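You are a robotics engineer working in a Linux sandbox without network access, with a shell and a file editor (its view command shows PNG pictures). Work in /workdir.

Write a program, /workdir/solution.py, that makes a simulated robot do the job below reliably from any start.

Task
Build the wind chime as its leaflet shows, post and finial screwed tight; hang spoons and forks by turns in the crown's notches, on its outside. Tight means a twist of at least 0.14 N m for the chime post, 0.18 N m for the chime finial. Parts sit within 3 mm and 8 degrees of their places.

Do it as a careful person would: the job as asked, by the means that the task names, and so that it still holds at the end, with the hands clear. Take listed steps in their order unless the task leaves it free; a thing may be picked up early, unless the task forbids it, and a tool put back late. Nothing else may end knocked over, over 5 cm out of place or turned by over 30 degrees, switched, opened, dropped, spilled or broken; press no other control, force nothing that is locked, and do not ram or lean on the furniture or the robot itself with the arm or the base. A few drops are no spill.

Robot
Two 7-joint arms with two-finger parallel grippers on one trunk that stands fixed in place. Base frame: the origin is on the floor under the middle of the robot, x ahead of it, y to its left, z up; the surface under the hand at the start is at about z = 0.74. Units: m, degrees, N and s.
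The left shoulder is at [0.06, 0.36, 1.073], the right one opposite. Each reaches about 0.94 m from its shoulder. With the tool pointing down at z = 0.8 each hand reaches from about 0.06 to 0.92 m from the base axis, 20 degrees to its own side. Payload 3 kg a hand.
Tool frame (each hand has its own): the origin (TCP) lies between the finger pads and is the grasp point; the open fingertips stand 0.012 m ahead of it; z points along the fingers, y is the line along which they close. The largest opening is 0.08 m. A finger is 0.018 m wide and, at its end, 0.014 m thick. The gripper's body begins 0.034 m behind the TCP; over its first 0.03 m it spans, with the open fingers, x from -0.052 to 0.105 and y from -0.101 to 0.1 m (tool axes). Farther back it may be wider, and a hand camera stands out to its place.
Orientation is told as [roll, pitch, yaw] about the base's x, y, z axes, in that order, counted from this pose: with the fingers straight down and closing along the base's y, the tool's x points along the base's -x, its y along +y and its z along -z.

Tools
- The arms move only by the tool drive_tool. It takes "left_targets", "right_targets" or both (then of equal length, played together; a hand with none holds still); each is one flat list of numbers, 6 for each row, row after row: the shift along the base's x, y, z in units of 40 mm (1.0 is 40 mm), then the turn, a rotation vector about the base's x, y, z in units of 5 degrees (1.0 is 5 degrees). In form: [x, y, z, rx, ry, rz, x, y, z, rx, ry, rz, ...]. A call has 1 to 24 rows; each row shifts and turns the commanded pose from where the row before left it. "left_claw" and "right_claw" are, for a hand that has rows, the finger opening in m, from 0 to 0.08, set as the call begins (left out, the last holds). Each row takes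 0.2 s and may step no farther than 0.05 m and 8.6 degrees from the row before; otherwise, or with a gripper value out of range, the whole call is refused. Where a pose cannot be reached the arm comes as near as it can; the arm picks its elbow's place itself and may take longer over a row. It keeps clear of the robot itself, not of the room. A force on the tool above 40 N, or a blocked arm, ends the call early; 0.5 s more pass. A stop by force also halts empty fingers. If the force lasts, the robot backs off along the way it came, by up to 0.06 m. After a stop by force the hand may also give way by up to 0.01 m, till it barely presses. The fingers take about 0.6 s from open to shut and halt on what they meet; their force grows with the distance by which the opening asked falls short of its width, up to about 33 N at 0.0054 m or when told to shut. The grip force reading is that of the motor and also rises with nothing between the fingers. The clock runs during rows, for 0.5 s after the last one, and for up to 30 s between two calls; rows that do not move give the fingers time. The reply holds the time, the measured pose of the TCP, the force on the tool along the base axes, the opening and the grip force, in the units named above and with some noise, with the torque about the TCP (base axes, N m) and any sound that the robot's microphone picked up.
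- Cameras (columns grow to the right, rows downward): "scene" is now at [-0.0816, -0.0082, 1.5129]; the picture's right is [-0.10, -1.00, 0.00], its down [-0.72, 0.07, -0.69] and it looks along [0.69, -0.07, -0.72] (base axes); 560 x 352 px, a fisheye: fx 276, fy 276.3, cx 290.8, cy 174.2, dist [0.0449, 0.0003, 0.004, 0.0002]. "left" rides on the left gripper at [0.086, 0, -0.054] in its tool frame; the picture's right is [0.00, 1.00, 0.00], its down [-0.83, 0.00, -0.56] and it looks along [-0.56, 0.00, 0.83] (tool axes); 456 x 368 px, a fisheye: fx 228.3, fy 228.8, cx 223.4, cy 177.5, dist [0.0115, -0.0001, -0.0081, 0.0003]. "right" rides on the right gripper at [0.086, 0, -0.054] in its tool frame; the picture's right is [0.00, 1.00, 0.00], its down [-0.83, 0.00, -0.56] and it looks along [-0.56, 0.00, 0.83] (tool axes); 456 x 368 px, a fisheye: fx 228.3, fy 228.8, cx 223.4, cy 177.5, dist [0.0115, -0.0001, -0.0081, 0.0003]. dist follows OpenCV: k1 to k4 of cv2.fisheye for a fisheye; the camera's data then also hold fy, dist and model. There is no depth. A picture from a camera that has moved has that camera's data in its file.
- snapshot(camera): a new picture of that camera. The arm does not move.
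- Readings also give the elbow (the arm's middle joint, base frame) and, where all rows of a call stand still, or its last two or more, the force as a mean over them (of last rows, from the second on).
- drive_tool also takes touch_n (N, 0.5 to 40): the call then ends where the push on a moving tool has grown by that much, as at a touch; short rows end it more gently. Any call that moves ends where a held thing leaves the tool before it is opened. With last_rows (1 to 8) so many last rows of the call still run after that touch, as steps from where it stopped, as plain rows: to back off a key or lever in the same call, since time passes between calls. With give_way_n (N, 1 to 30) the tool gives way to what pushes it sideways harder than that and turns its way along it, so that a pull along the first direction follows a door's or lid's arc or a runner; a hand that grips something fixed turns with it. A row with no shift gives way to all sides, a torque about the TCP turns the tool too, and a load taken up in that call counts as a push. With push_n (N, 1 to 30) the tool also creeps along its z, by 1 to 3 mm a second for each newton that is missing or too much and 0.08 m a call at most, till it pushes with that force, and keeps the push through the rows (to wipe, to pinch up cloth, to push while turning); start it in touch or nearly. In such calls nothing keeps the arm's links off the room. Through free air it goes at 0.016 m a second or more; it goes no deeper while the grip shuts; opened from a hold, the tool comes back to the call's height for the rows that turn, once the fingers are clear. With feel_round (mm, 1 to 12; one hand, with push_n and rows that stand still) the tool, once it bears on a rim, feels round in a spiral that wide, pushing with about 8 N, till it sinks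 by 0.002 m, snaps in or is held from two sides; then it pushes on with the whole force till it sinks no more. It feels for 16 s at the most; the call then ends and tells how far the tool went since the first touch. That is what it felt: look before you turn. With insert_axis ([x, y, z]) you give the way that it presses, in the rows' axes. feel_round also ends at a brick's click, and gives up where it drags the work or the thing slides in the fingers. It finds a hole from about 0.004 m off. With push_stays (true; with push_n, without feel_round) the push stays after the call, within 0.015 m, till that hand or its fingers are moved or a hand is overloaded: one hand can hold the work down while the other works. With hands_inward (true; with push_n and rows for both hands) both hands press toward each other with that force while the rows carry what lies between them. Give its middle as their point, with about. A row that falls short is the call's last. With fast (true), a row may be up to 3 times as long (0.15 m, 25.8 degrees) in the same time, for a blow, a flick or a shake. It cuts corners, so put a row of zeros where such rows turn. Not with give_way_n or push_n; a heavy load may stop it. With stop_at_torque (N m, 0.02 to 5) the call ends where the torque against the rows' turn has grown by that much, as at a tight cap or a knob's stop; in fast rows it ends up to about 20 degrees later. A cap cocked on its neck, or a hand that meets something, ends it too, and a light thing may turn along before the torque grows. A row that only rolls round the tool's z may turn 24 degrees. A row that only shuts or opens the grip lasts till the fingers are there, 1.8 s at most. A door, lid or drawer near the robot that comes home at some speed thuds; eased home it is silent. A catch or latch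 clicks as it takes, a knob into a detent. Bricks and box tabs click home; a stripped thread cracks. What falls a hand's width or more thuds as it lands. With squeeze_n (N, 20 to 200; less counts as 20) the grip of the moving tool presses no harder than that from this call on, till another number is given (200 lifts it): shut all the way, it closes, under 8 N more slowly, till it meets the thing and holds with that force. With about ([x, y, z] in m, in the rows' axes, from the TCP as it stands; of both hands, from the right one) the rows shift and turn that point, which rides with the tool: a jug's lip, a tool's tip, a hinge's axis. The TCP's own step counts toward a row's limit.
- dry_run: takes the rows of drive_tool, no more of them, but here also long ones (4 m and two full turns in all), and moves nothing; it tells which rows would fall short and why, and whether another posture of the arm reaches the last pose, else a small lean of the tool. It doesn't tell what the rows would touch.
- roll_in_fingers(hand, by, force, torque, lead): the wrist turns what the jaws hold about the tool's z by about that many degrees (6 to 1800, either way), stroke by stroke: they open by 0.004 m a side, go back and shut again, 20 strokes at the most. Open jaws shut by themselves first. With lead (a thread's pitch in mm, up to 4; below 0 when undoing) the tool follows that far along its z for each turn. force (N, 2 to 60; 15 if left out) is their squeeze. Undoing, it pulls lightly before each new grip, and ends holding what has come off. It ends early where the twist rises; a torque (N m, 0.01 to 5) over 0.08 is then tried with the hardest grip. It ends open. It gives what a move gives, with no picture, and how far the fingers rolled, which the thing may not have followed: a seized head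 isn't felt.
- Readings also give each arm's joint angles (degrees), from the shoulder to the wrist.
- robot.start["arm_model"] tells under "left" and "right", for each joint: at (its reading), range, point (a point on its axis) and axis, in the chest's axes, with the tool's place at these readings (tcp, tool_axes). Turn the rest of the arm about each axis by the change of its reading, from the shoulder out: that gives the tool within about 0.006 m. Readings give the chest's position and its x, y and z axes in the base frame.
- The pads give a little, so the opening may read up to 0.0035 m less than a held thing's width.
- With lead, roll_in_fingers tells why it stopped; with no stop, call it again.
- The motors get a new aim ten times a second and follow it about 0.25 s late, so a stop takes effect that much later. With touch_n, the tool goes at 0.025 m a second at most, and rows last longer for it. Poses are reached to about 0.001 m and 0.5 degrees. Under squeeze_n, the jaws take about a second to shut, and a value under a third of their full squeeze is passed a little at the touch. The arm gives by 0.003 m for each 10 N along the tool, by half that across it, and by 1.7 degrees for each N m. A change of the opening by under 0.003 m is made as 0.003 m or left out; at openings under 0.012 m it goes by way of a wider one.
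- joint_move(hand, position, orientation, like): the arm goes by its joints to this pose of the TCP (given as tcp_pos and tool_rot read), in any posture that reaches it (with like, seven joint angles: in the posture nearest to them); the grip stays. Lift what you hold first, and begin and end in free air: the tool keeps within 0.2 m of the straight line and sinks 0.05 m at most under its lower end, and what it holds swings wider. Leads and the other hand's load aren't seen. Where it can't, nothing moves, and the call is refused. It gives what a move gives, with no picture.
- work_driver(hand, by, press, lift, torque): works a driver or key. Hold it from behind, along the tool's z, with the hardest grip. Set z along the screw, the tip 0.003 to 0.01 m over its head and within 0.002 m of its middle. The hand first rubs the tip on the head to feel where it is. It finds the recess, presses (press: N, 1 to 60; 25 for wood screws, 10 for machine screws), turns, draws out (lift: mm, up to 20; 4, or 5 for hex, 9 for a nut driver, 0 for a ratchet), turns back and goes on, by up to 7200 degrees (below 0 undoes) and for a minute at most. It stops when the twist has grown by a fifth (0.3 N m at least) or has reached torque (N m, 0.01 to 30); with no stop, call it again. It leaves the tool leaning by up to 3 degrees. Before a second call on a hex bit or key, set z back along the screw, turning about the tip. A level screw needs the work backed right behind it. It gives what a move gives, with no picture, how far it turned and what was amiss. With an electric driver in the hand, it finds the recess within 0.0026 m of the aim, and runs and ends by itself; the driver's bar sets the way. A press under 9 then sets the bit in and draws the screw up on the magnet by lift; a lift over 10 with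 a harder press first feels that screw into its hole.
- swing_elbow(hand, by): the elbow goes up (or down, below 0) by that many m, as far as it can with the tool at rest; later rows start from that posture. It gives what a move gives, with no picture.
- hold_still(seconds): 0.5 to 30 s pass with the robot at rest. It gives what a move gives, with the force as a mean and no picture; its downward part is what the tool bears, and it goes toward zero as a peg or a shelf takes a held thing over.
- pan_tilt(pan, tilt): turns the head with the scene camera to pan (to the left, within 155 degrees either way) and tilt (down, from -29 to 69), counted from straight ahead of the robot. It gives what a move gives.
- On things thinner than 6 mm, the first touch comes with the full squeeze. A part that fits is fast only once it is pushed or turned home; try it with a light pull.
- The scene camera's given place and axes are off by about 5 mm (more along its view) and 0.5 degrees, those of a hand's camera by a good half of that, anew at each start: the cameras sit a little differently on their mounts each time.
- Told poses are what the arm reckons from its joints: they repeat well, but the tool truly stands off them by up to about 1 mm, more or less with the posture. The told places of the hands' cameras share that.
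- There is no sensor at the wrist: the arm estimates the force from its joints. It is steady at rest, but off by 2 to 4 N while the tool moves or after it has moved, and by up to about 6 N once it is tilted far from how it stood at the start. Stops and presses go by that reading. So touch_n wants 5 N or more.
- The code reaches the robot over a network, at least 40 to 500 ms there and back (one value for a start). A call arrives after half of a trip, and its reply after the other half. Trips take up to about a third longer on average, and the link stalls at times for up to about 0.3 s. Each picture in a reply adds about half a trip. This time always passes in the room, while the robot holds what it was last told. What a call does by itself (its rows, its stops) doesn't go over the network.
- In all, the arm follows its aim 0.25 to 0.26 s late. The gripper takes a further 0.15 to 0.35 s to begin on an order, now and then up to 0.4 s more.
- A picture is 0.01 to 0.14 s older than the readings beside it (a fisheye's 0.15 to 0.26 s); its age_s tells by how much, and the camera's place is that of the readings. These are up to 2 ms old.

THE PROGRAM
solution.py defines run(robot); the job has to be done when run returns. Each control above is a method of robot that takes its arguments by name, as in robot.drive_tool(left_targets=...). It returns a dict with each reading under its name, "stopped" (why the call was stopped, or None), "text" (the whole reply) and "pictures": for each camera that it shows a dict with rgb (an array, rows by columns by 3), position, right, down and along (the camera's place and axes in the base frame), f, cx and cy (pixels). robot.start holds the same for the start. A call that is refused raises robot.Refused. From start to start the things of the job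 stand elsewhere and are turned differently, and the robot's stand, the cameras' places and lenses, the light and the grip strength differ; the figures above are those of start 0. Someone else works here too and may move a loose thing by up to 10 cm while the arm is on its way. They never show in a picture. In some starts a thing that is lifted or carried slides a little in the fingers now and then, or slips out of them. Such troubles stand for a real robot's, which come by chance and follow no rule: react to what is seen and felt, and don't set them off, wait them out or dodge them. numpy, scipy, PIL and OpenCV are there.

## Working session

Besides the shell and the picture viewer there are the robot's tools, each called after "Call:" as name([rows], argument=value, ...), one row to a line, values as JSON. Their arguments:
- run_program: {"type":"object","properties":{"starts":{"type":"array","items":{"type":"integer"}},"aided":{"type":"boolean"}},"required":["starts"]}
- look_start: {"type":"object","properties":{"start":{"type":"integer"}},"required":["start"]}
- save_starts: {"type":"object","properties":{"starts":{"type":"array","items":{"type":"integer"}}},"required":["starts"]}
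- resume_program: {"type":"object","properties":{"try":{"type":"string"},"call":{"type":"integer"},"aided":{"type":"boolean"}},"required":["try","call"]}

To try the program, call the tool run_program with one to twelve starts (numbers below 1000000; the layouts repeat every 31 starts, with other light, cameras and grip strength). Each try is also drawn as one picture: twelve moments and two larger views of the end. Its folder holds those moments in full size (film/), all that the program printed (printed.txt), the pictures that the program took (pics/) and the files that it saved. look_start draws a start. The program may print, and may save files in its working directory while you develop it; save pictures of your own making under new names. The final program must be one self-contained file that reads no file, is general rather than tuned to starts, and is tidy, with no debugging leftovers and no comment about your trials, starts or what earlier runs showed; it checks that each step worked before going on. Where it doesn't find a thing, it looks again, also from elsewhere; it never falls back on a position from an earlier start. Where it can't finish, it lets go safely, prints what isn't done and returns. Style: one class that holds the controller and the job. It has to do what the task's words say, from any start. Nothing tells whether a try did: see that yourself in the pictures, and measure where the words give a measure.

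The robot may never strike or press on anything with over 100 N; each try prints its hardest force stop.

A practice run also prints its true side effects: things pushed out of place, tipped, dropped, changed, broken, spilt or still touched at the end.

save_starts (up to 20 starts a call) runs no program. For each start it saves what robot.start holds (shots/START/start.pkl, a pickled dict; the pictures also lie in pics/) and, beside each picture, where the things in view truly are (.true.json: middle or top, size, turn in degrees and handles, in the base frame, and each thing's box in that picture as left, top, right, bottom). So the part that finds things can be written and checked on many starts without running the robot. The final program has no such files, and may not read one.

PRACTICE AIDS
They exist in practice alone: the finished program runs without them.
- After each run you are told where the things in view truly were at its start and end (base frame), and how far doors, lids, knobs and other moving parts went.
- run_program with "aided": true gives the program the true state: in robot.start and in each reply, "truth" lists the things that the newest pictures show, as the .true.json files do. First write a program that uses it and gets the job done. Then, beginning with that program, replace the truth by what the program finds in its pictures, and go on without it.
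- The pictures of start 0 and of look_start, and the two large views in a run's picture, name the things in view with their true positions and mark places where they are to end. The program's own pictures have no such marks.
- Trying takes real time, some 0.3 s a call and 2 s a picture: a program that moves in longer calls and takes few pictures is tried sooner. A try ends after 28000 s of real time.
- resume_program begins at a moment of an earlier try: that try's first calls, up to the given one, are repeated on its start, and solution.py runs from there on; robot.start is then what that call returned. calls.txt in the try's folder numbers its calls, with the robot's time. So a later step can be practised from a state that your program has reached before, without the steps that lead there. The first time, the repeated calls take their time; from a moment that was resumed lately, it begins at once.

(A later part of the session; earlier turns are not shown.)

```bash
cd /workdir && wc -l src/*.py && cat src/f_job.py
```

```text
   53 src/a_head.py
  339 src/b_see.py
   98 src/c_shapes.py
  174 src/d_room.py
  426 src/e_robot.py
  685 src/f_job.py
 1775 total

    # ------------------------------------------------------------ taking hold and letting go

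    def in_hand(self, hand):
        """The held thing in the base frame."""
        (tcp, tool), thing = self.pose(hand), self.held[hand]
        return dict(thing, place=tcp + tool @ thing["place"], axes=tool @ thing["axes"])

    def note_held(self, hand, thing):
        """Keeps how a thing lies in the hand; the fingers have centred it."""
        tcp, tool = self.pose(hand)
        held = dict(thing, place=(thing["place"] - tcp) @ tool, axes=tool.T @ thing["axes"])
        held["axes"] = turn(np.cross(held["axes"][:, 2], (0, 1, 0)), -np.degrees(held["axes"][1, 2])) @ held["axes"]
        held["place"] = (grasp_point(thing) - tcp) @ tool * (1, 0, 1) - grasp_point(held) + held["place"]
        self.held[hand] = held

    def holds(self, hand, kind):
        return abs(self.width(hand) + 0.001 - GRIPS[kind][1] * MM) < 0.0035

    def let_go(self, hand):
        """Counts the held thing among the others again; gives its name."""
        thing = self.in_hand(hand)
        if thing.pop("views", None):
            self.doubtful.add("finial")
        del self.held[hand]
        self.things[thing["name"]] = thing
        return thing["name"]

    def release(self, hand):
        name = self.let_go(hand)
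        self.fingers(hand, self.width(hand) + 0.014)
        return name

    def close_in(self, hand, name, plan):
        """Brings the open fingers round a thing, watching it; tells whether they got there."""
        self.study(name)
        if self.askew(hand) > 35:
            self.park(hand)
        thing, views = self.things[name], []
        grip = plan(thing)
        if grip is None:
            return False
        self.hover(hand, grasp_point(thing) + 0.075 * UP, grip[0], 0.08)
        for rise in (0.03, 0, None):
            views.append(self.look(hand))
            thing = self.follow(views, thing)
            print("  close", name, thing["place"].round(4), thing["axes"][:, 2].round(3), round(thing["support"], 2))  # DEV
            if thing["support"] < 0.35:
                break
            self.note(name, self.grounded(thing))
            place = grasp_point(self.things[name]) + grip[1]
            if rise is None:
                return self.settle(hand, place, pace=0.002)
            options = dict(pace=0.005, touch_n=7) if rise == 0 else {}
            if not self.move(hand, place + rise * UP, grip[0], width=opening_for(thing), **options):
                break
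        self.shift(hand, 0.04 * UP)
        return False

    def grasp(self, hand, name, plan):
        """Shuts the fingers on a thing; `plan` gives the grip for the thing as it was last seen."""
        for _ in range(3):
            if self.close_in(hand, name, plan):
                self.fingers(hand, 0)
                if self.holds(hand, self.things[name]["kind"]):
                    self.note_held(hand, dict(self.things.pop(name), name=name, lean=self.attitude(hand)[1]))
                    return
                self.fingers(hand, opening_for(self.things[name]))
                self.shift(hand, 0.04 * UP)
            self.search(hand, name)
        raise RuntimeError(f"the {name} could not be grasped")

    def check_held(self, hand):
        """Sees how the held thing has slid or pivoted in the fingers."""
        thing, (tcp, tool) = held_pose(self.look(hand), self.in_hand(hand)), self.pose(hand)
        print("  held", ((thing["place"] - self.in_hand(hand)["place"]) * 1000).round(1), rotation_vector(thing["axes"] @ self.in_hand(hand)["axes"].T).round(1), round(thing["support"], 2))  # DEV
        if thing["support"] > 0.35:
            self.held[hand] = dict(thing, place=(thing["place"] - tcp) @ tool, axes=tool.T @ thing["axes"])

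    def free_ground(self):
        """A grid on the table, and how far from each place the bare cloth reaches."""
        grid = ground_grid((0.42, -0.4), (0.96, 0.6), GRID) + TABLE * UP
        cloth, seen = colour_plan(self.views["left"] + self.views["right"], "cloth", grid)
        free = ndimage.binary_fill_holes(ndimage.median_filter(cloth > 0.3 * seen, 3))
        for place, radius in self.vacated:
            free |= np.linalg.norm(grid - place, axis=-1) < radius
        free &= (inside(self.things["board"], grid) < 0) & (inside(self.things["rack"], grid) < 0)
        return grid, ndimage.distance_transform_edt(np.pad(free, 1))[1:-1, 1:-1] * GRID

    def put_down(self, chime):
        """Sets the part in the left hand on a free patch away from the chime, fit to be taken up again."""
        held, lean = self.held["left"], self.upright(0)[1]
        if abs(lean) > 30:
            lean = wrap(lean + 90, 180)
        grid, cloth = self.free_ground()
        spots = grid[::3, ::3].reshape(-1, 3)
        free = np.min([np.maximum(cloth[::3, ::3].ravel(), inside(self.things["board"], spots)),
                       spatial.cKDTree(self.obstacles(["board"])[:, :2]).query(spots[:, :2])[0],
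                       np.linalg.norm(spots - chime, axis=1) / 2 - 0.06,
                       0.8 - np.linalg.norm((spots - self.shoulder["left"])[:, :2], axis=1)], axis=0)
        lowest = (surface(held) @ stance(0, lean).T)[:, 2].min()
        loose = [name for name in ("post", *STACK) if name not in self.built]
        for spot in spots[np.argsort(-free)[:120:3]]:
            place, options = at_height(spot, self.floor(spot) - lowest + 0.002), []
            for attitude in self.all_round("left", place, [lean])[::2]:
                tool = stance(*attitude)
                laid = dict(held, place=place + tool @ held["place"], axes=tool @ held["axes"])
                options += [attitude] * bool(stands(laid) or self.part_grip(laid, loose))
            grip = self.best_grip("left", [place], self.boxes("left", opening_for(held)), options)
            if grip:
                self.hover("left", place + 0.03 * UP, grip[0])
                self.move("left", place - 0.002 * UP, grip[0], pace=0.003, touch_n=5)
                self.release("left")
                self.shift("left", 0.04 * UP)
                return
        raise RuntimeError(f"there is no room to set down the {held['name']}")

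    def part_grip(self, thing, ignore, leans=(0,)):
        """A grip of the left hand in which a standing, tipped or lying part can be held upright."""
        options = self.all_round("left", thing["place"], leans)
        if thing["kind"] == "crown":
            options = [(yaw + wrap(bearing(thing["axes"][:, 0]) + 22.5 - yaw, 45), lean) for yaw, lean in options]
        if not stands(thing):
            toward, tilt = bearing(thing["axes"][:, 2]), np.degrees(np.arccos(thing["axes"][2, 2]))
            options = [(toward + 180 * k, max(lean - tilt * (-1) ** k, -46))
                       for k in range(-2, 3) for lean in (leans if tilt < 45 else [44]) if -56 < lean - tilt * (-1) ** k < 40]
        return self.best_grip("left", [grasp_point(thing)], hand_boxes(opening_for(thing)), options, ignore)

    def aside_grip(self, thing, ignore):
        """A grip of the left hand in which a part can be set down again, standing or lying level."""
        options = self.all_round("left", thing["place"], (0, 10, 20))
        if not stands(thing):
            droop = -np.degrees(np.arcsin(thing["axes"][2, 2]))
            options = [(bearing(thing["axes"][:, 2]) + 180 * k, lean) for k in range(-2, 3)
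                       for lean in range(-36, 25, 6) if -40 < lean + droop * (-1) ** k < 18]
        return self.best_grip("left", [grasp_point(thing)], hand_boxes(opening_for(thing)), options, ignore)

    def make_room(self, name, plan, chime):
        """Lays aside another part if that is in the way of a grip; tells whether the grip can be had."""
        self.study(name)
        thing = self.things[name]
        if plan(thing, [name]):
            return True
        for other in reversed(STACK):
            if other not in self.built and plan(thing, [name, other]):
                self.lay_aside(other, chime)
                return True
        return False

    def lay_aside(self, name, chime):
        self.grasp("left", name, lambda thing: self.aside_grip(thing, [name]))
        self.shift("left", 0.03 * UP)
        self.put_down(chime)

    # ------------------------------------------------------------ the foot

    def spot_margins(self):
        """Places on the table, and by what margin the foot could be pulled to each and built on there."""
        (grid, free), rack = self.free_ground(), self.things["rack"]
        free = free - 0.07
        way = np.linspace(self.things["foot"]["place"], grid, 12)[2:]
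        way = ndimage.map_coordinates(free, np.moveaxis((way - grid[0, 0])[..., :2] / GRID, -1, 0), order=1).min(0)
        left, right = (np.linalg.norm((grid - self.shoulder[hand])[..., :2], axis=-1) for hand in SIDE)
        beside_rack = np.linalg.norm(grid - rack["place"] - rack["axes"] @ (-0.04, 0.195, 0), axis=-1)
        margins = [2 * free, 6 * way, 0.775 - left, 0.69 - right, (beside_rack - 0.08) / 2, (-inside(rack, grid) - 0.09) / 2]
        return grid.reshape(-1, 3), np.min(margins, axis=0).ravel()

    def slide_foot(self, spot):
        """Pulls the foot by its stud toward a spot, if it can be with a finger behind the stud."""
        def plan(foot):
            start = grasp_point(foot)
            way = (at_height(spot, start[2]) - start) * (1 if across else min(1, 0.05 / apart(spot, start)))
            options = self.all_round(hand, start, (0, 10, 20, 26))
            options = [o for o in options if not across or abs(wrap(o[0] - bearing(way) - 90, 180)) < 16]
            return self.best_grip(hand, np.linspace(start, start + way, 4), hand_boxes(opening_for(foot)), options, ["foot"])

        for across, hand in itertools.product((True, False), ("right", "left")):
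            if plan(self.things["foot"]):
                if not self.study_foot(hand):
                    return
                self.grasp(hand, "foot", plan)
                way = at_height(spot - self.in_hand(hand)["place"], 0)
                self.shift(hand, 0.002 * UP)
                self.shift(hand, way * (1 if across else min(1, 0.05 / np.linalg.norm(way))), pace=0.008)
                self.release(hand)
                self.shift(hand, 0.07 * UP, pace=0.03)
                self.things["foot"] = new_thing("foot", at_height(self.things["foot"]["place"], TABLE))
                if not self.chime_in_place(self.look(hand)):
                    self.search(hand, "foot")
                self.park(hand)
                return
        raise RuntimeError("the foot's stud is out of reach")

    def chime_in_place(self, view):
        """Tells whether the foot is within a centimetre of where it was, and follows it if it has shifted."""
        before = self.things["foot"]
        foot = dict(before, behind=[self.things[name] for name in self.built if name in STACK])
        foot = relocate([view], foot, 3, 0.1, count=37)
        print("  chime", ((foot["place"] - before["place"]) * 1000).round(1), round(foot["support"], 2))  # DEV
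        if foot["support"] > 0.35 and apart(foot["place"], before["place"]) > 0.0025:
            self.note("foot", dict(before, place=at_height(foot["place"], before["place"][2])))
        return foot["support"] > 0.35

    def study_foot(self, hand):
        """Calibrates a hand's camera closely on the foot, unless that is done; looks for a foot that has gone."""
        if hand in self.studied:
            return True
        foot, views = self.things["foot"]["place"], []
        for wound, lean, back in ((-70, 0, 0), (0, 0, 0), (70, 0, 0), (0, 30, 0.05)):
            yaw = self.outward(hand, foot) + wound
            self.hover(hand, foot + 0.085 * UP - back * heading(yaw), (yaw, lean), 0.08)
            views.append(self.look(hand))
        if self.calibrate(hand, views, ["foot"]):
            self.studied.append(hand)
        else:
            self.search(hand, "foot")
            self.park(hand)
        return hand in self.studied

    def clear_way(self, spot):
        """Lays aside what is in the foot's way to a spot, and the finial if it would lie under the chime."""
        way = np.linspace(self.things["foot"]["place"], spot, 12)[:, :2]
        for name in STACK:
            points = surface(self.things[name])[:, None, :2]
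            crowded = name == "finial" and apart(self.things[name]["place"], spot) < 0.18
            if crowded or np.linalg.norm(points - way, axis=-1).min() < 0.074:
                if self.make_room(name, self.aside_grip, spot):
                    self.lay_aside(name, spot)
                self.park("left")

    def place_foot(self):
        """Brings the foot to where both hands can work all round it."""
        for _ in range(10):
            foot = self.things["foot"]["place"]
            spots, merit = self.spot_margins()
            spot = spots[merit.argmax()]
            print("spot", spot, merit.max().round(3), apart(spot, self.shoulder["right"]))  # DEV
            if merit[np.linalg.norm(spots - foot, axis=1).argmin()] < min(merit.max() - 0.012, 0.01):
                self.clear_way(spot)
                self.slide_foot(spot)
                continue
            for hand in ("right", "left"):
                self.study_foot(hand)
                self.park(hand)
            if len(self.studied) == 2 and apart(foot, self.things["foot"]["place"]) < 0.01:
                return self.clear_way(self.things["foot"]["place"])
        raise RuntimeError("the foot does not stay where it can be built on")

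    # ------------------------------------------------------------ threading

    def take_part(self, name, height):
        """Lifts a part with the left hand so that it can be held upright at a height over the foot."""
        foot = self.things["foot"]["place"]
        over = foot + (height + 0.025 + GRIPS[name.split()[0]][0] * MM) * UP
        yaw = self.outward("left", over)
        leans = [lean for lean in (0, 8, 16, 24, 28) if self.reaches("left", over, stance(yaw, lean))]

        def plan(thing, ignore=(name,)):
            return self.part_grip(thing, ignore, leans)

        if "left" not in self.held:
            for _ in range(3):
                if self.make_room(name, plan, foot):
                    break
                self.make_room(name, self.aside_grip, foot)
                self.lay_aside(name, foot)
            self.grasp("left", name, plan)
            part, (tcp, tool) = self.in_hand("left"), self.pose("left")
            if name in ("post", "tube") and stands(part):
                self.things.setdefault("peg of the " + name, new_thing("peg", part["place"]))
            elif name == "post":
                heel = part["place"] - 0.012 * UP
                self.move("left", heel, self.upright(self.attitude("left")[0]), (heel - tcp) @ tool)
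< truncated lines 282-408 >
...l, spin=3, squeeze_n=20)
        (tcp, tool), boxes = self.pose(hand), hand_boxes(0.04)
        points, way = self.obstacles(["post", name]), 0
        while way < part["place"][2] - lowest and self.room(hand, boxes, tcp - way * UP, tool, points) > 0.008:
            way += 0.005
        self.shift(hand, -way * UP, pace=0.005, touch_n=12)
        self.fingers(hand, 0.04)
        self.shift(hand, 0.03 * UP - 0.07 * heading(yaw), pace=0.02, squeeze_n=200)

    # ------------------------------------------------------------ screwing

    def straddle(self, height):
        """Brings the open fingers down round what stands on the chime's axis at a height."""
        foot = self.things["foot"]
        attitude = self.outward("left", foot["place"]), 0
        self.travel("left", point_of(foot, height + 0.045), attitude, 0.045)
        if not self.settle("left", point_of(foot, height), attitude, pace=0.005, touch_n=7):
            raise RuntimeError("something is in the way over the chime")

    def roll(self, name, degrees, **options):
        """Screws down what is between the fingers; gives the reason if that stopped early."""
        self.reading = self.robot.roll_in_fingers(hand="left", by=degrees, force=15, lead=1.25, **options)
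        if "nothing" in (self.reading["stopped"] or ""):
            self.lost.append(("left", name))
            raise RuntimeError(f"the {name} is not between the fingers")
        return self.reading["stopped"] or ""

    def fit_post(self):
        """Stands the post on the stud, screws it down by its shaft and tightens it."""
        if "post" not in self.built:
            self.set_on_thread("post", STUD_TOP, 0)
        self.straddle(POST_TOP - 0.012)
        self.roll("post", 1150)
        self.shift("left", 0.05 * UP)
        self.tighten_post()

    def tighten_post(self):
        """Turns the post by its thick socket, from the side."""
        hand, lean, point = "left", -72, np.array([0, 0, 0.004])
        if self.askew(hand) > 35:
            self.park(hand)
        socket = point_of(self.things["foot"], 0.053)
        boxes, points = hand_boxes(0.04), self.obstacles(["foot", "post"])

        def room(first):
            return min(self.room(hand, boxes, socket + out * (heading(yaw) + 0.3 * UP), stance(yaw, lean), points)
                       for yaw in (first, first - 20, first - 40) for out in (0, 0.03, 0.07))

        first = max(self.outward(hand, socket) - np.arange(105, 170, 8), key=lambda yaw: min(room(yaw), 0.015))
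        last = first - 40
        self.hover(hand, socket + 0.11 * heading(first) + 0.3 * UP, (first, 0), 0.04)
        self.move(hand, socket + 0.09 * heading(first) + 0.15 * UP, (first, lean))
        self.move(hand, socket + 0.06 * heading(first) + 0.02 * UP, (first, lean))
        if not self.chime_in_place(self.look(hand)):
            self.lost.append((hand, "post"))
            raise RuntimeError("the chime is not where it was")
        twists = []
        while len(twists) < 2 or (len(twists) < 4 and max(twists) < 0.16):
            if not self.settle(hand, socket, (first, lean), point, pace=0.005, touch_n=9):
                raise RuntimeError("something is in the way of the post's socket")
            self.fingers(hand, 0)
            if abs(self.width(hand) - 0.0245) > 0.003:
                raise RuntimeError("the fingers miss the post's socket")
            self.move(hand, socket, (last, lean), point, spin=2)
            loaded = self.twist(hand)
            self.fingers(hand, 0.04)
            twists.append(loaded - self.twist(hand))
            print("twist", twists[-1])  # DEV
        self.move(hand, socket + 0.07 * heading(last) + 0.03 * UP, (last, lean))
        view = self.look(hand)
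        self.move(hand, socket + 0.1 * heading(last) + 0.2 * UP, (last, lean))
        self.move(hand, socket + 0.11 * heading(first) + 0.3 * UP, (first, 0))
        if not self.chime_in_place(view):
            self.lost.append((hand, "post"))
            raise RuntimeError("the chime is not where it was")
        if self.post_gap(view) > 0.0015:
            raise RuntimeError("the post does not go down its thread")

    def post_gap(self, view):
        """Sees how far the post stands above its seat."""
        seat = point_of(relocate([view], self.things["foot"], 2, 0.1), SEATS["post"] * MM)
        fits = [refit([view], new_thing("post", seat + gap * MM * UP), 0.7, 1, reaches=(2, 1.5, 1.5)) for gap in (0, 2, 4)]
        print("  post", [(round((t["place"][2] - seat[2]) * 1000, 1), round(t["support"], 2)) for t in fits])  # DEV
        return max(fits, key=lambda post: post["support"])["place"][2] - seat[2]

    def fit_finial(self):
        """Sets the finial on the post and screws it tight."""
        seat = SEATS["finial"] * MM
        if "finial" not in self.built:
            self.set_on_thread("finial", POST_TOP, 0.012)
        self.straddle(seat + 0.018)
        for _ in range(3):
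            if self.roll("finial", 1080):
                break
        self.shift("left", 0.05 * UP)
        if self.finial_gap() > 0.0035:
            raise RuntimeError("the finial does not go down its thread")
        self.straddle(seat + 0.012)
        if not any("rose" in self.roll("finial", 180, torque=0.2) for _ in range(3)):
            raise RuntimeError("the finial does not get tight")
        self.shift("left", 0.05 * UP)
        self.park("left")

    def finial_gap(self):
        """Sees how far the finial stands above its seat."""
        seat = point_of(self.things["foot"], STACK["finial"] * MM)
        window = colour_window(self.look("left"), "brass", seat + 0.016 * UP)
        fits = [(overlap([window], new_thing("finial", seat + gap * UP)), gap) for gap in np.arange(-3, 13) * MM]
        print("  gap", max(fits))  # DEV
        return max(fits)[1]

    # ------------------------------------------------------------ hanging the cutlery

    def count_notches(self):
        """Sees how the crown is turned, and gives the spoons every other notch and the forks those between."""
        if not self.find_on_post("right", "crown") or "crown" not in self.built:
            raise RuntimeError("the crown is not to be seen")
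        first = self.outward("right", self.things["foot"]["place"]) - 112.5
        first += wrap(bearing(self.things["crown"]["axes"][:, 0]) - first, 45)
        self.notches = {name: first + 45 * k for name, k in zip(SLOTS, (1, 3, 5, 7, 0, 2, 4, 6))}

    def hung_at(self, name):
        """A spoon or fork as it hangs in its notch."""
        crown, yaw = self.things["crown"], self.notches[name]
        drift = wrap(bearing(crown["axes"][:, 0]) - yaw, 45)
        self.notches = {other: notch + drift for other, notch in self.notches.items()}
        return new_thing(name.split()[0], crown["place"] - 0.0745 * heading(yaw + drift) + 0.0357 * UP, yaw + drift)

    def unhook(self, name):
        """Takes a spoon or fork off its rail, or off the crown."""
        def plan(thing):
            options = [(bearing(thing["axes"][:, 0]) + wound, lean) for wound in (0, 360) for lean in (0, 4, 8, 12, 18, 24)]
            return self.best_grip("right", [grasp_point(thing)], hand_boxes(opening_for(thing)), options, [name])

        self.grasp("right", name, plan)
        self.racked.discard(name)
        self.shift("right", 0.016 * UP, pace=0.004)
        self.shift("right", -0.018 * heading(self.attitude("right")[0]), pace=0.005)
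        self.shift("right", 0.04 * UP, pace=0.02)

    def face_hook(self, goal, out, rise, aside=0.0):
        """The pose of the right hand that holds its spoon or fork out from and above a goal."""
        held, yaw = self.held["right"], self.outward("right", goal["place"]) + 45
        attitude = yaw + wrap(bearing(goal["axes"][:, 0]) - yaw), held["lean"]
        return goal["place"] - stance(*attitude) @ held["place"] + goal["axes"] @ (-out, aside, rise), attitude

    def sight_notch(self, name):
        """Looks twice at the crown on the way to a notch; gives the spoon or fork as it is to hang there."""
        hand, views = "right", []
        inward = np.sign(wrap(self.notches[name] - self.outward(hand, self.things["foot"]["place"])))
        for go, offsets in ((self.hover, (0.028, 0.025, 0.03 * inward)), (self.move, (0.021, 0.021))):
            go(hand, *self.face_hook(self.hung_at(name), *offsets))
            views.append(self.look(hand))
            crown = dict(self.things["crown"], behind=[self.things["bead 2"], self.things["dome"]])
            crown = relocate(views, crown, 2.5, 1, 0.3, 4)
            print("  crown", crown["place"], round(bearing(crown["axes"][:, 0]), 1), round(crown["support"], 2))  # DEV
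            if crown["support"] < 0.34:
                self.lost.append((hand, "crown"))
                raise RuntimeError("the crown is not where it was")
            self.things["crown"] = crown
        return self.hung_at(name)

    def hook_on(self, goal):
        """Lowers the held spoon or fork till its hook is down over an edge, and lets go."""
        hand = "right"
        self.check_held(hand)
        attitude, hook = self.face_hook(goal, 0, 0)[1], point_of(self.held[hand], -0.03)
        for way in LATTICE[:7]:
            self.settle(hand, point_of(goal, -0.03) + 0.019 * UP + 0.002 * goal["axes"] @ way, attitude, hook, pace=0.005)
            self.shift(hand, -0.0195 * UP, pace=0.002, touch_n=5)
            print("  hook", (self.in_hand(hand)["place"] - goal["place"]) @ goal["axes"] * 1000)  # DEV
            short = self.in_hand(hand)["place"][2] - goal["place"][2]
            if short < 0.0023:
                self.release(hand)
                self.shift(hand, 0.03 * UP - 0.01 * heading(attitude[0]))
                return
            self.shift(hand, (0.019 - short) * UP)
        raise RuntimeError(f"the {self.held[hand]['name']} does not hook on")

    def seen_hanging(self, name, goal):
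        """Tells whether the right hand sees a spoon or fork hang about as in a goal, and notes its place."""
        view = self.look("right")
        piece = max((relocate([view], dict(goal, place=goal["place"] + rise * UP), 2.5, 1.5, 3, 3, 7) for rise in (0, 0.005)),
                    key=lambda thing: thing["support"])
        print("  hung", (piece["place"] - goal["place"]) @ goal["axes"] * 1000, piece["axes"][:, 2], round(piece["support"], 2))  # DEV
        if piece["support"] > 0.42:
            self.things[name] = piece
        return piece["support"] > 0.42

    def hang(self, name):
        """Hooks a spoon or fork into its notch."""
        if "right" not in self.held:
            self.unhook(name)
        goal = self.sight_notch(name)
        self.hook_on(goal)
        if not self.seen_hanging(name, goal):
            self.lost.append(("right", name))
            raise RuntimeError(f"the {name} does not hang on the crown")
        if self.things[name]["place"][2] > goal["place"][2] + 0.003:
            raise RuntimeError(f"the {name} is not down in its notch")
        self.built.append(name)

    def find_hanging(self, name):
        """Tells whether a spoon or fork that has left the fingers hangs on the crown or on its rail."""
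        for goal in (self.hung_at(name), in_rack(self.things["rack"], name)):
            yaw = self.outward("right", goal["place"]) + 45
            yaw += wrap(bearing(goal["axes"][:, 0]) - yaw)
            self.hover("right", goal["place"] + 0.035 * UP - 0.015 * heading(yaw), (yaw, 0), 0.05)
            if self.seen_hanging(name, goal):
                return True
        return False

    # ------------------------------------------------------------ the whole job

    def find_lost(self):
        """Looks for what has left the fingers or was not in its place."""
        while self.lost:
            hand, name = self.lost[-1]
            near = name in self.built or apart(self.things[name]["place"], self.things["foot"]["place"]) < 0.02
            if not (self.find_hanging(name) if name in SLOTS else name in SEATS and near and self.find_on_post(hand, name)):
                self.search(hand, name)
            self.lost.pop()

    def back_off(self, hand):
        """Takes a hand a little away from whatever it is near."""
        if hand in self.held and self.held[hand]["kind"] == "foot":
            self.lost.append((hand, self.release(hand)))
        if hand in self.held:
            self.shift(hand, 0.03 * UP, pace=0.005, touch_n=10)
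        elif self.room(hand, hand_boxes(0.08), *self.pose(hand), self.obstacles()) < 0.02:
            self.fingers(hand, min(max(self.width(hand), 0.04), 0.08))
            self.shift(hand, -0.05 * self.pose(hand)[1][:, 2], pace=0.005, touch_n=10, squeeze_n=200)

    def recover(self):
        """After a mishap: takes the hands clear, sets down a part that is still held, and looks for what is lost."""
        for hand in SIDE:
            with contextlib.suppress(RuntimeError):
                self.back_off(hand)
        if "left" in self.held and self.held["left"]["kind"] not in ("post", "tube"):
            self.put_down(self.things["foot"]["place"])
        for hand in SIDE:
            self.park(hand)
        self.find_lost()

    def leave_off(self):
        """Puts down or hangs back what the hands still hold, and takes them clear."""
        self.lost.clear()
        self.recover()
        if "left" in self.held:
            self.put_down(self.things["foot"]["place"])
        if "right" in self.held:
            goal = in_rack(self.things["rack"], self.held["right"]["name"])
            self.hover("right", *self.face_hook(goal, 0.018, 0.021))
            self.hook_on(goal)
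        for hand in SIDE:
            self.park(hand)

    def attempt(self, step, *arguments):
        """Tries a step up to four times; tells whether it worked."""
        for again in range(4):
            try:
                if again:
                    self.recover()
                step(*arguments)
                return True
            except (RuntimeError, ValueError, LookupError, self.robot.Refused) as trouble:
                print("Trouble:", trouble)
                if not isinstance(trouble, RuntimeError): print(__import__("traceback").format_exc())  # DEV
        return False

    def run(self):
        steps = [("find the parts", self.survey), ("place the foot", self.place_foot),
                 ("screw on the post", self.fit_post),
                 *((f"put on the {name}", self.stack_part, name) for name in list(STACK)[:-1]),
                 ("screw on the finial", self.fit_finial),
                 ("find the notches", self.count_notches), *((f"hang {name}", self.hang, name) for name in SLOTS),
                 ("take the hand clear", self.park, "right")]
        while steps and self.attempt(*steps[0][1:]):
            steps.pop(0)
        if steps:
            self.attempt(self.leave_off)
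            print("Not done:", ", ".join(step[0] for step in steps))


def run(robot):
    WindChime(robot).run()
```

```bash
cd /workdir && cat src/e_robot.py
```

```text
# ---------------------------------------------------------------- the controller

SIDE = {"left": 1, "right": -1}
SURVEY = {"left": [(0.50, 0.33, 1.02, 0, 0), (0.50, 0.10, 1.0, 0, 0), (0.62, 0.2, 1.04, 0, -25)],
          "right": [(0.48, -0.4, 1.0, 0, 0), (0.64, -0.36, 1.04, 0, -25), (0.48, -0.2, 1.0, 0, 0)]}
WORK_AREA = (0.48, -0.6), (0.97, 0.55)
HOMES = {"board": ((0.55, -0.1), (0.95, 0.5)), "rack": ((0.55, -0.6), (0.95, -0.1))}
# What each hand has to find, what it first takes its bearings from, and its turned views as (yaw, y).
LOOKOUT = {"left": (["board", "crown", "foot", "tube", "disc", "bead 1", "bead 2", "post", "dome", "finial"],
                    ["board", "crown", "foot", "tube"], [(-60, 0.34), (60, 0.05)]),
           "right": (["rack"], ["foot", "rack"], [(60, -0.37), (-60, -0.12)])}


class WindChime:
    def __init__(self, robot):
        self.robot = robot
        self.reading = robot.start
        self.shoulder, self.mount, self.cloth, self.views = {}, {}, {}, {}
        for hand in SIDE:
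            picture, (tcp, tool) = robot.start["pictures"][hand], self.pose(hand)
            axes = np.array([picture[key] for key in ("right", "down", "along")]) @ tool
            self.mount[hand] = [(picture["position"] - tcp) @ tool, Rotation.from_matrix(axes).as_matrix()]
            self.shoulder[hand] = np.add(robot.start["chest position"], robot.start["arm_model"][hand]["point"][1])
        self.things = {}  # by name, in the base frame
        self.held = {}  # by hand, in the tool frame
        self.built = []  # the names of what sits on the foot
        self.racked = set(SLOTS)  # the names of what hangs in the rack
        self.lost = []  # the hands and names of what has slipped and is yet to be found
        self.vacated = []  # places and radii where the first pictures show things that may be moved
        self.notches = {}  # for each spoon and fork, the yaw at which the right hand hooks it on
        self.doubtful = {"finial"}  # the names of parts that may rest in any way
        self.studied = []  # the hands whose cameras are closely calibrated
        self.wall = min(self.pose("right")[0][1] - 0.11, -0.53)  # how far to the right the room is known to be free

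    # ------------------------------------------------------------ moving

    def pose(self, hand):
        tool = Rotation.from_euler("xyz", self.reading[hand + "_tool_rot"], degrees=True).as_matrix()
        return np.array(self.reading[hand + "_tcp_pos"]), tool @ FINGERS_DOWN

    def outward(self, hand, place):
        return bearing(place - self.shoulder[hand])

    def attitude(self, hand):
        """The hand's yaw, counted on as far as its wrist is wound, and its lean."""
        tcp, tool = self.pose(hand)
        forearm, bend, wrist = self.reading[hand + "_joint angles"][4:]
        wound = self.outward(hand, tcp) + SIDE[hand] * (wrist + forearm * np.cos(np.radians(bend)))
        yaw = wound + wrap(bearing(tool[:, 1]) - 90 - wound)
        return np.array([yaw, np.degrees(np.arctan2(tool[:, 2] @ heading(yaw), -tool[2, 2]))])

    def width(self, hand):
        return self.reading[hand + "_width"]

    def drive(self, hand, rows, width=None, **options):
        """Plays rows of shifts (m) and turns (degrees); tells whether they ran to their end without a touch."""
        goal = self.pose(hand)[0] + np.sum(rows, axis=0)[:3]
        rows = np.array(rows) / [0.04, 0.04, 0.04, 5, 5, 5]
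        if width is not None and hand not in self.held:
            options[hand + "_claw"] = width
        for first in range(0, len(rows), 24):
            options[hand + "_targets"] = rows[first:first + 24].ravel().tolist()
            self.reading = self.robot.drive_tool(**options)
            if hand in self.held and not self.holds(hand, self.held[hand]["kind"]):
                self.lost.append((hand, self.let_go(hand)))
                raise RuntimeError(f"the {self.lost[-1][1]} slipped out of the fingers")
            if "asked" in (self.reading["stopped"] or ""):
                return False
            if self.reading["stopped"]:
                raise RuntimeError(f"the {hand} hand met something")
        if np.linalg.norm(self.pose(hand)[0] - goal) > 0.012:
            raise RuntimeError(f"the {hand} arm fell short")
        return True

    def shift(self, hand, by, pace=0.01, **options):
        count = int(np.linalg.norm(by) / pace) + 1
        return self.drive(hand, [[*np.divide(by, count), 0, 0, 0]] * count + [[0] * 6], **options)

    def move(self, hand, place, attitude=None, point=np.zeros(3), pace=0.04, spin=7.0, **options):
        """Takes a point of the tool straight to a place while the hand turns to a yaw and lean."""
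        (tcp, tool), first = self.pose(hand), self.attitude(hand)
        last = first if attitude is None else np.array(attitude, float)
        slant, start = rotation_vector(tool @ stance(*first).T), tcp + tool @ point
        degrees = np.linalg.norm(last - first) + np.linalg.norm(slant)
        if hand in self.held:
            pace, spin = min(pace, 0.012), min(spin, 4)
        count = int(max(np.linalg.norm(place - start) / pace, degrees / spin)) + 1
        rows = []
        for share in np.linspace(0, 1, count + 1)[1:]:
            next_tool = turn(slant, 1 - share) @ stance(*(first + share * (last - first)))
            next_tcp = start + share * (place - start) - next_tool @ point
            rows.append([*(next_tcp - tcp), *rotation_vector(next_tool @ tool.T)])
            tcp, tool = next_tcp, next_tool
        return self.drive(hand, rows + [[0] * 6], **options)

    def settle(self, hand, place, attitude=None, point=np.zeros(3), **options):
        """Like move, and then takes out what the arm fell short."""
        if not self.move(hand, place, attitude, point, **options):
            return False
        for _ in range(3):
            tcp, tool = self.pose(hand)
            miss = place - tcp - tool @ point
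            if np.hypot(np.linalg.norm(miss[:2]), miss[2] / 2) < 0.4 * MM:
                break
            self.shift(hand, 0.7 * miss)
        return np.linalg.norm(miss) < 3 * MM

    def fingers(self, hand, width):
        self.drive(hand, [[0] * 6] * 5, width)

    def twist(self, hand):
        """Waits a moment; gives the torque on the tool about the vertical."""
        self.reading = self.robot.hold_still(seconds=1.0)
        return self.reading[hand + "_ft_torque"][2]

    # ------------------------------------------------------------ keeping clear

    def reaches(self, hand, place, tool, stretch=0.0):
        return np.linalg.norm(forearm(self.shoulder[hand], place, tool)[0] - self.shoulder[hand]) < 0.703 + stretch

    def bends_back(self, hand, place, tool):
        """Tells whether the wrist is straight or bent back; turning there would wind the forearm to its stop."""
        along = forearm(self.shoulder[hand], place, tool)[1]
        side = heading(self.outward(hand, place) + 90)
        return abs(tool[:, 2] @ side) < 0.26 and np.cross(along, tool[:, 2]) @ side < 0.2

    def floor(self, points, margin=0.001):
        """The height of the board or the table under points."""
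        on_board = inside(self.things["board"], points) > -margin if "board" in self.things else 0
        return TABLE + 0.008 * on_board

    def obstacles(self, ignore=()):
        clouds = [surface(thing) - 0.003 * UP * (name == "board")
                  for name, thing in self.things.items() if name not in ignore]
        return np.vstack(clouds + [np.zeros((1, 3))])

    def boxes(self, hand, width):
        boxes = hand_boxes(width)
        if hand in self.held:
            points = surface(self.held[hand])
            slices = [points[points[:, 0] // 0.025 == k] for k in np.unique(points[:, 0] // 0.025)]
            boxes = np.vstack([boxes, [np.stack([part.min(0), part.max(0)], 1) for part in slices]])
        return boxes

    def off_wall(self, hand, boxes, tcp, tool):
        balls = forearm_balls(self.shoulder[hand], tcp, tool)
        return min(corners(boxes, tcp, tool)[:, 1].min(), balls[:, 1].min() - 0.05) - self.wall

    def room(self, hand, boxes, tcp, tool, points):
        """How far the hand and the forearm stay from the wall and the points."""
        ends, balls = corners(boxes, tcp, tool), forearm_balls(self.shoulder[hand], tcp, tool)
        if (ends[:, 2] < self.floor(ends, 0.004) + 0.0005).any():
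            return 0.0
        return min(gap(boxes, tcp, tool, points), self.off_wall(hand, boxes, tcp, tool) + 0.011,
                   spatial.distance.cdist(balls, points[points[:, 2] > 0.8]).min(initial=1) - 0.062)

    def best_grip(self, hand, places, boxes, options, ignore=()):
        """Of the (yaw, lean) options, the one with most room at the places and above them.

        Gives it with a small shift of the grasp point that keeps the fingers off the floor and off edges.
        """
        points, best = self.obstacles(ignore), (-1, None)
        for (yaw, lean), back in itertools.product(options, (0, 0.003, -0.003)):
            tool, wound = stance(yaw, lean), yaw - self.outward(hand, places[0])
            ends = corners(boxes, places[0] - back * heading(yaw), tool)
            rise = max((self.floor(ends, 0.004) + 0.0015 - ends[:, 2]).max(), 0)
            offset = rise * UP - back * heading(yaw)
            cost = 1e-5 * abs(wound) + 1e-4 * abs(lean) + abs(back) + rise
            if rise > places[0][2] - ends[::len(boxes), 2].min() - 0.0025 or not -115 < -SIDE[hand] * wound < 205 or 0.014 - cost < best[0]:
                continue
            if all(self.reaches(hand, place + h * UP, tool) for place in places for h in (0, 0.08)):
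                room = min(self.room(hand, boxes, place + offset + h * UP, tool, points)
                           for place in places for h in (0, 0.02, 0.05, 0.09, 0.14))
                if room > 0.003 and min(room, 0.014) - cost > best[0]:
                    best = min(room, 0.014) - cost, ((yaw, lean), offset)
        return best[1]

    def all_round(self, hand, place, leans):
        return [(self.outward(hand, place) + SIDE[hand] * a, lean) for a in range(-190, 101, 10) for lean in leans]

    def ceiling(self, hand, way):
        """How high the hand gets over a waypoint (place and attitude); 0 if it is out of reach."""
        return next((z for z in np.arange(1.35, 0.75, -0.01)
                     if self.reaches(hand, at_height(way, z), stance(*way[3:]))), 0)

    def route(self, hand, place, attitude, width):
        """Waypoints that lead from above the hand to above a pose, over or round all things."""
        tcp = self.pose(hand)[0]
        first, last = np.r_[tcp, self.attitude(hand)], np.r_[place, attitude]
        boxes, points = self.boxes(hand, max(self.width(hand), width or 0)), self.obstacles()
        detours = [[first + share * (last - first) + np.r_[far * heading(bearing(place - tcp) + aside), 0, 0]]
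                   for far in (0.08, 0.18) for aside in range(0, 360, 45) for share in (0.5, 0.9, 0.1)]
        detours.sort(key=lambda via: apart(via[0], first) + apart(via[0], last))
        for margin, via in itertools.product((0.015, 0.004), [[]] + detours):
            ways = np.array([first, *via, last])
            lowest, highest = ways[:, 2].copy(), np.array([self.ceiling(hand, way) for way in ways])
            if not highest[1:-1].all():
                continue
            for level in np.arange(lowest.max(), max(highest.max(), lowest.max()) + 0.01, 0.015):
                ways[:, 2] = np.maximum(np.minimum(level, highest), lowest)
                path = ((way[:3], stance(*way[3:])) for a, b in zip(ways, ways[1:])
                        for way in np.linspace(a, b, int(np.abs((b - a) / (0.02, 0.02, 0.02, 8, 8)).max()) + 2))
                if all(self.reaches(hand, *pose, 0.012) and not self.bends_back(hand, *pose)
                       and self.room(hand, boxes, *pose, points) > margin for pose in path):
                    return list(ways)
        raise RuntimeError(f"the {hand} hand finds no free way")

    def travel(self, hand, place, attitude, width=None):
        """Goes to a pose over and round all things."""
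        for way in self.route(hand, place, attitude, width) + [np.r_[place, attitude]]:
            if np.any(np.abs(way - np.r_[self.pose(hand)[0], self.attitude(hand)]) > [0.002, 0.002, 0.002, 1, 1]):
                self.move(hand, way[:3], way[3:], width=width)

    def hover(self, hand, place, attitude, width=None):
        """Goes as near to a pose as it is free and within reach."""
        boxes, points, tool = self.boxes(hand, width or self.width(hand)), self.obstacles(), stance(*attitude)
        place = np.array(place, float)
        for _ in range(100):
            if self.off_wall(hand, boxes, place, tool) < 0.005:
                place[1] += 0.005
            elif not self.reaches(hand, place, tool):
                place -= 0.01 * heading(self.outward(hand, place))
            elif self.room(hand, boxes, place, tool, points) < 0.015:
                place += 0.01 * UP
            else:
                break
        self.travel(hand, place, attitude, width)

    def askew(self, hand):
        """How far the upper arm or the forearm is twisted; that grows as the hand goes round."""
        angles = np.abs(self.reading[hand + "_joint angles"])
        return max(angles[2], angles[4] - 30)

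    def park(self, hand):
        """Takes an empty hand out of the way; it goes the last bit by its joints, to get the elbow over the arm."""
        side = SIDE[hand]
        places = [[0.42, max(0.45 * side, self.wall + 0.13), 1.05]]
        if hand in self.held or np.linalg.norm(self.pose(hand)[0] - places[0]) < 0.02:
            return
        try:
            self.travel(hand, np.array([0.5, 0.34 * side, 1.07]), (0, 0))
        except RuntimeError:
            if self.pose(hand)[0][2] < 1.06:
                raise
        if self.askew(hand) > 50:
            places.insert(0, [0.5, 0.3 * side, 1.15])
            self.move(hand, np.array(places[0]))
        for place in places:
            wound = -side * self.outward(hand, place)
            self.reading = self.robot.joint_move(hand=hand, position=place, orientation=[0, 0, 0],
                                                 like=[wound, -30, 0, 150, 0, 60, wound])

    # ------------------------------------------------------------ seeing

    def look(self, hand):
        picture = self.robot.snapshot(camera=hand)["pictures"][hand]
        return make_view(picture, *self.pose(hand), self.width(hand), self.mount[hand], self.cloth.get(hand))

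    def overview(self, hand):
        self.park(hand)
        views = []
        for x, y, z, yaw, lean in SURVEY[hand]:
            self.hover(hand, (x, y, z), (yaw, lean))
            views.append(self.look(hand))
        self.cloth.setdefault(hand, np.median([view["cloth"] for view in views], axis=0))
        return views

    def note(self, name, thing):
        """Keeps a thing's place, and with it that of whatever stands on it."""
        if name == "foot":
            for other in self.built:
                self.things[other]["place"] = self.things[other]["place"] + thing["place"] - self.things[name]["place"]
        if name == "rack":
            for other in self.racked:
                self.things[other] = in_rack(thing, other)
        self.things[name] = thing

    def guesses(self, views, kind, low, high, fallen):
        """How and where between two corners a thing may rest, and how well the colours speak for that."""
        shape = SHAPES[kind]
        if shape["colour"] == "wood":
            for place, yaw, score in oblong_candidates(views, shape, low, high, 5):
                yield new_thing(kind, place, yaw), score
            return
        for place, score in round_candidates(views, shape, low, high, 5):
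            for guess in upright_guesses(kind, at_height(place, self.floor(place))):
                yield guess, score
        if fallen and "half" in shape:
            for place, yaw, score in oblong_candidates(views, shape, np.maximum(low, (0, -0.3)), high, 3):
                for toward in (yaw, yaw + 180):
                    yield tipped(new_thing(kind, place), toward, 92 if kind == "post" else 90, self.floor(place)), score

    def identify(self, views, name, low, high, fallen=False, least=0.55):
        """Looks for a thing between two corners, where no other is known; tells whether it is there."""
        kind, best = name.split()[0], (least, None)
        others = [thing for other, thing in self.things.items()
                  if other != name and "rings" in thing["shape"] and "rings" in SHAPES[kind]
                  and (not fallen or other == "foot" or thing["shape"]["colour"] == SHAPES[kind]["colour"])]
        for guess, score in self.guesses(views, kind, low, high, fallen):
            if any(apart(surface(guess).mean(0), thing["place"]) < radius_of(thing) + 0.008 for thing in others):
                continue
            if kind == "finial":
                thing = finial_pose(views, guess, guess["place"][2], True)
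            else:
                thing = relocate(views, guess, 5, 1.5, *looseness(guess), count=7 if "wires" in guess["shape"] else 19)
            if kind in ("post", "tube"):
                axis = np.linspace(point_of(thing, 0.01), point_of(thing, 2 * thing["shape"]["half"][0] - 0.01), 20)
                total, seen = colour_plan(views, thing["shape"]["colour"], axis[None])
                score = total.sum() / (seen.sum() + 5) - 0.3 * (not stands(thing))
            merit = thing["support"] + 0.5 * score
            print("   cand", name, guess["place"].round(3), round(float(score), 2), round(thing["support"], 2), thing["axes"][:, 2].round(2))  # DEV
            if merit > best[0]:
                best = merit, thing
        if best[1]:
            self.note(name, best[1])
        return best[1] is not None

    def search(self, hand, name):
        """Finds a thing anew: first round where it was, then all over the table."""
        if name in self.racked:
            name = "rack"
        if name in SLOTS:
            raise RuntimeError(f"the {name} is lost")
        if name.split()[0] in ("finial", *TILTS):
            self.doubtful.add(name)
        if name in self.things:
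            middle, views = self.things[name]["place"], []
            yaw = self.outward(hand, middle)
            for aside in (-0.06, 0.06):
                self.hover(hand, at_height(middle, 1.0) - 0.06 * heading(yaw) + aside * heading(yaw + 90), (yaw, 0))
                views.append(self.look(hand))
            least = 0.6 if name in ("finial", "post", "rack", "board") else 0.8
            if self.identify(views, name, middle[:2] - 0.14, middle[:2] + 0.14, True, least):
                return
        for eye in sorted(SIDE, key=lambda other: other != hand):
            if eye != hand:
                self.park(hand)
            found = self.identify(self.overview(eye), name, *WORK_AREA, True)
            if eye != hand:
                self.park(eye)
            if found:
                return
        raise RuntimeError(f"the {name} is not to be found")

    def study(self, name):
        """Sees from three sides, close by, how a part rests, if that is in doubt."""
        for _ in range(3):
            if name not in self.doubtful:
                return
            thing, views = self.things[name], []
            middle = point_of(thing, KNURL) if name == "finial" else middle_of(thing)
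            for wound in (-130, -40, 50):
                yaw = self.outward("left", middle) + wound
                rise = 0.045 if thing["kind"] in ("finial", "bead") else 0.07
                self.hover("left", middle + rise * UP + 0.02 * heading(yaw), (yaw, 0), 0.08)
                views.append(self.look("left"))
            floors = np.unique(self.floor(middle + np.array([0.006 * heading(a) for a in range(0, 360, 45)])))
            thing = max((resting_pose(views, thing, floor) for floor in floors), key=lambda other: other["support"])
            print("  study", name, thing["place"], round(bearing(thing["axes"][:, 2])), round(np.degrees(np.arccos(thing["axes"][2, 2]))), round(thing["support"], 2))  # DEV
            if thing["support"] > (0.5 if name == "finial" else 0.4):
                self.things[name] = thing
                self.doubtful.remove(name)
            else:
                self.search("left", name)

    def follow(self, views, thing):
        """Fits a loose thing anew as the hand comes nearer; its support tells whether it is still there."""
        if "views" in thing:
            there = overlap([colour_window(views[-1], "brass", point_of(thing, KNURL))], thing) ** 2
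            return dict(finial_pose(thing["views"] + views, thing, thing["floor"], False), support=there)
        if len(views) == 1:
            return relocate(views, thing, 3, 0.7, *looseness(thing))
        return relocate(views, thing, 2, 0.7, *looseness(thing), count=7, lifts=(0, -2.5, 2.5))

    def grounded(self, thing):
        """A thing as it was seen, but no lower than the table or the board lets it be."""
        points = surface(thing)
        return dict(thing, place=thing["place"] + max(np.min(self.floor(points)) - points[:, 2].min(), 0) * UP)

    def calibrate(self, hand, views, names):
        """Finds how the hand's camera truly sits, from things seen with the hand turned variously."""
        names, mount = [name for name in names if name in self.things], list(self.mount[hand])
        things = [dict(self.things[name]) for name in names]
        for name, thing in zip(names, things):
            thing["place"] = at_height(thing["place"], TABLE if name == "rack" else self.floor(thing["place"]))
            thing["slack"] = slack_of(6, 0.3, 0, looseness(thing)[1])
        fit(views, things, (6, 5, 4, 3, 3, 2, 2, 1.5), mount)
        print("mount", hand, (mount[0] * 1000).round(2), [round(t["support"], 2) for t in things], things[0]["place"])  # DEV
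        if max((thing["support"] for thing in things), default=0) < 0.5:
            return False
        self.mount[hand] = mount
        for name, thing in zip(names, things):
            self.note(name, thing)
        return True

    def find_wall(self, views):
        """Takes the wall to stand where the cloth ends on the right."""
        grid = ground_grid((0.58, -0.9), (0.95, -0.3), 0.005) + TABLE * UP
        cloth, seen = colour_plan(views, "cloth", grid)
        self.wall = min(grid[0, np.cumsum(0.5 - cloth.sum(0) / (seen.sum(0) + 1)).argmax() + 1, 1], -0.53)
        print("wall", self.wall)  # DEV

    def survey(self):
        """Finds all things of the job."""
        for hand in SIDE:
            self.move(hand, at_height(self.pose(hand)[0], 1.08), width=0.08)
        self.park("right")
        for hand, (names, marks, extra) in LOOKOUT.items():
            views = self.views[hand] = self.overview(hand)
            for name in marks:
                if name not in self.things:
                    self.identify(views, name, *HOMES.get(name, WORK_AREA))
            for yaw, y in extra:
                self.hover(hand, (0.66, y, 1.04), (yaw, 0))
                views.append(self.look(hand))
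            self.calibrate(hand, views, marks[hand == "left":])
            for name in names:
                if name not in self.things or name == "board":
                    if not self.identify(views, name, *HOMES.get(name, WORK_AREA)):
                        self.search(hand, name)
            if hand == "right":
                self.find_wall(views)
            self.park(hand)
        self.vacated = [(self.things["foot"]["place"], 0.078), (self.things["finial"]["place"], 0.04)]
```

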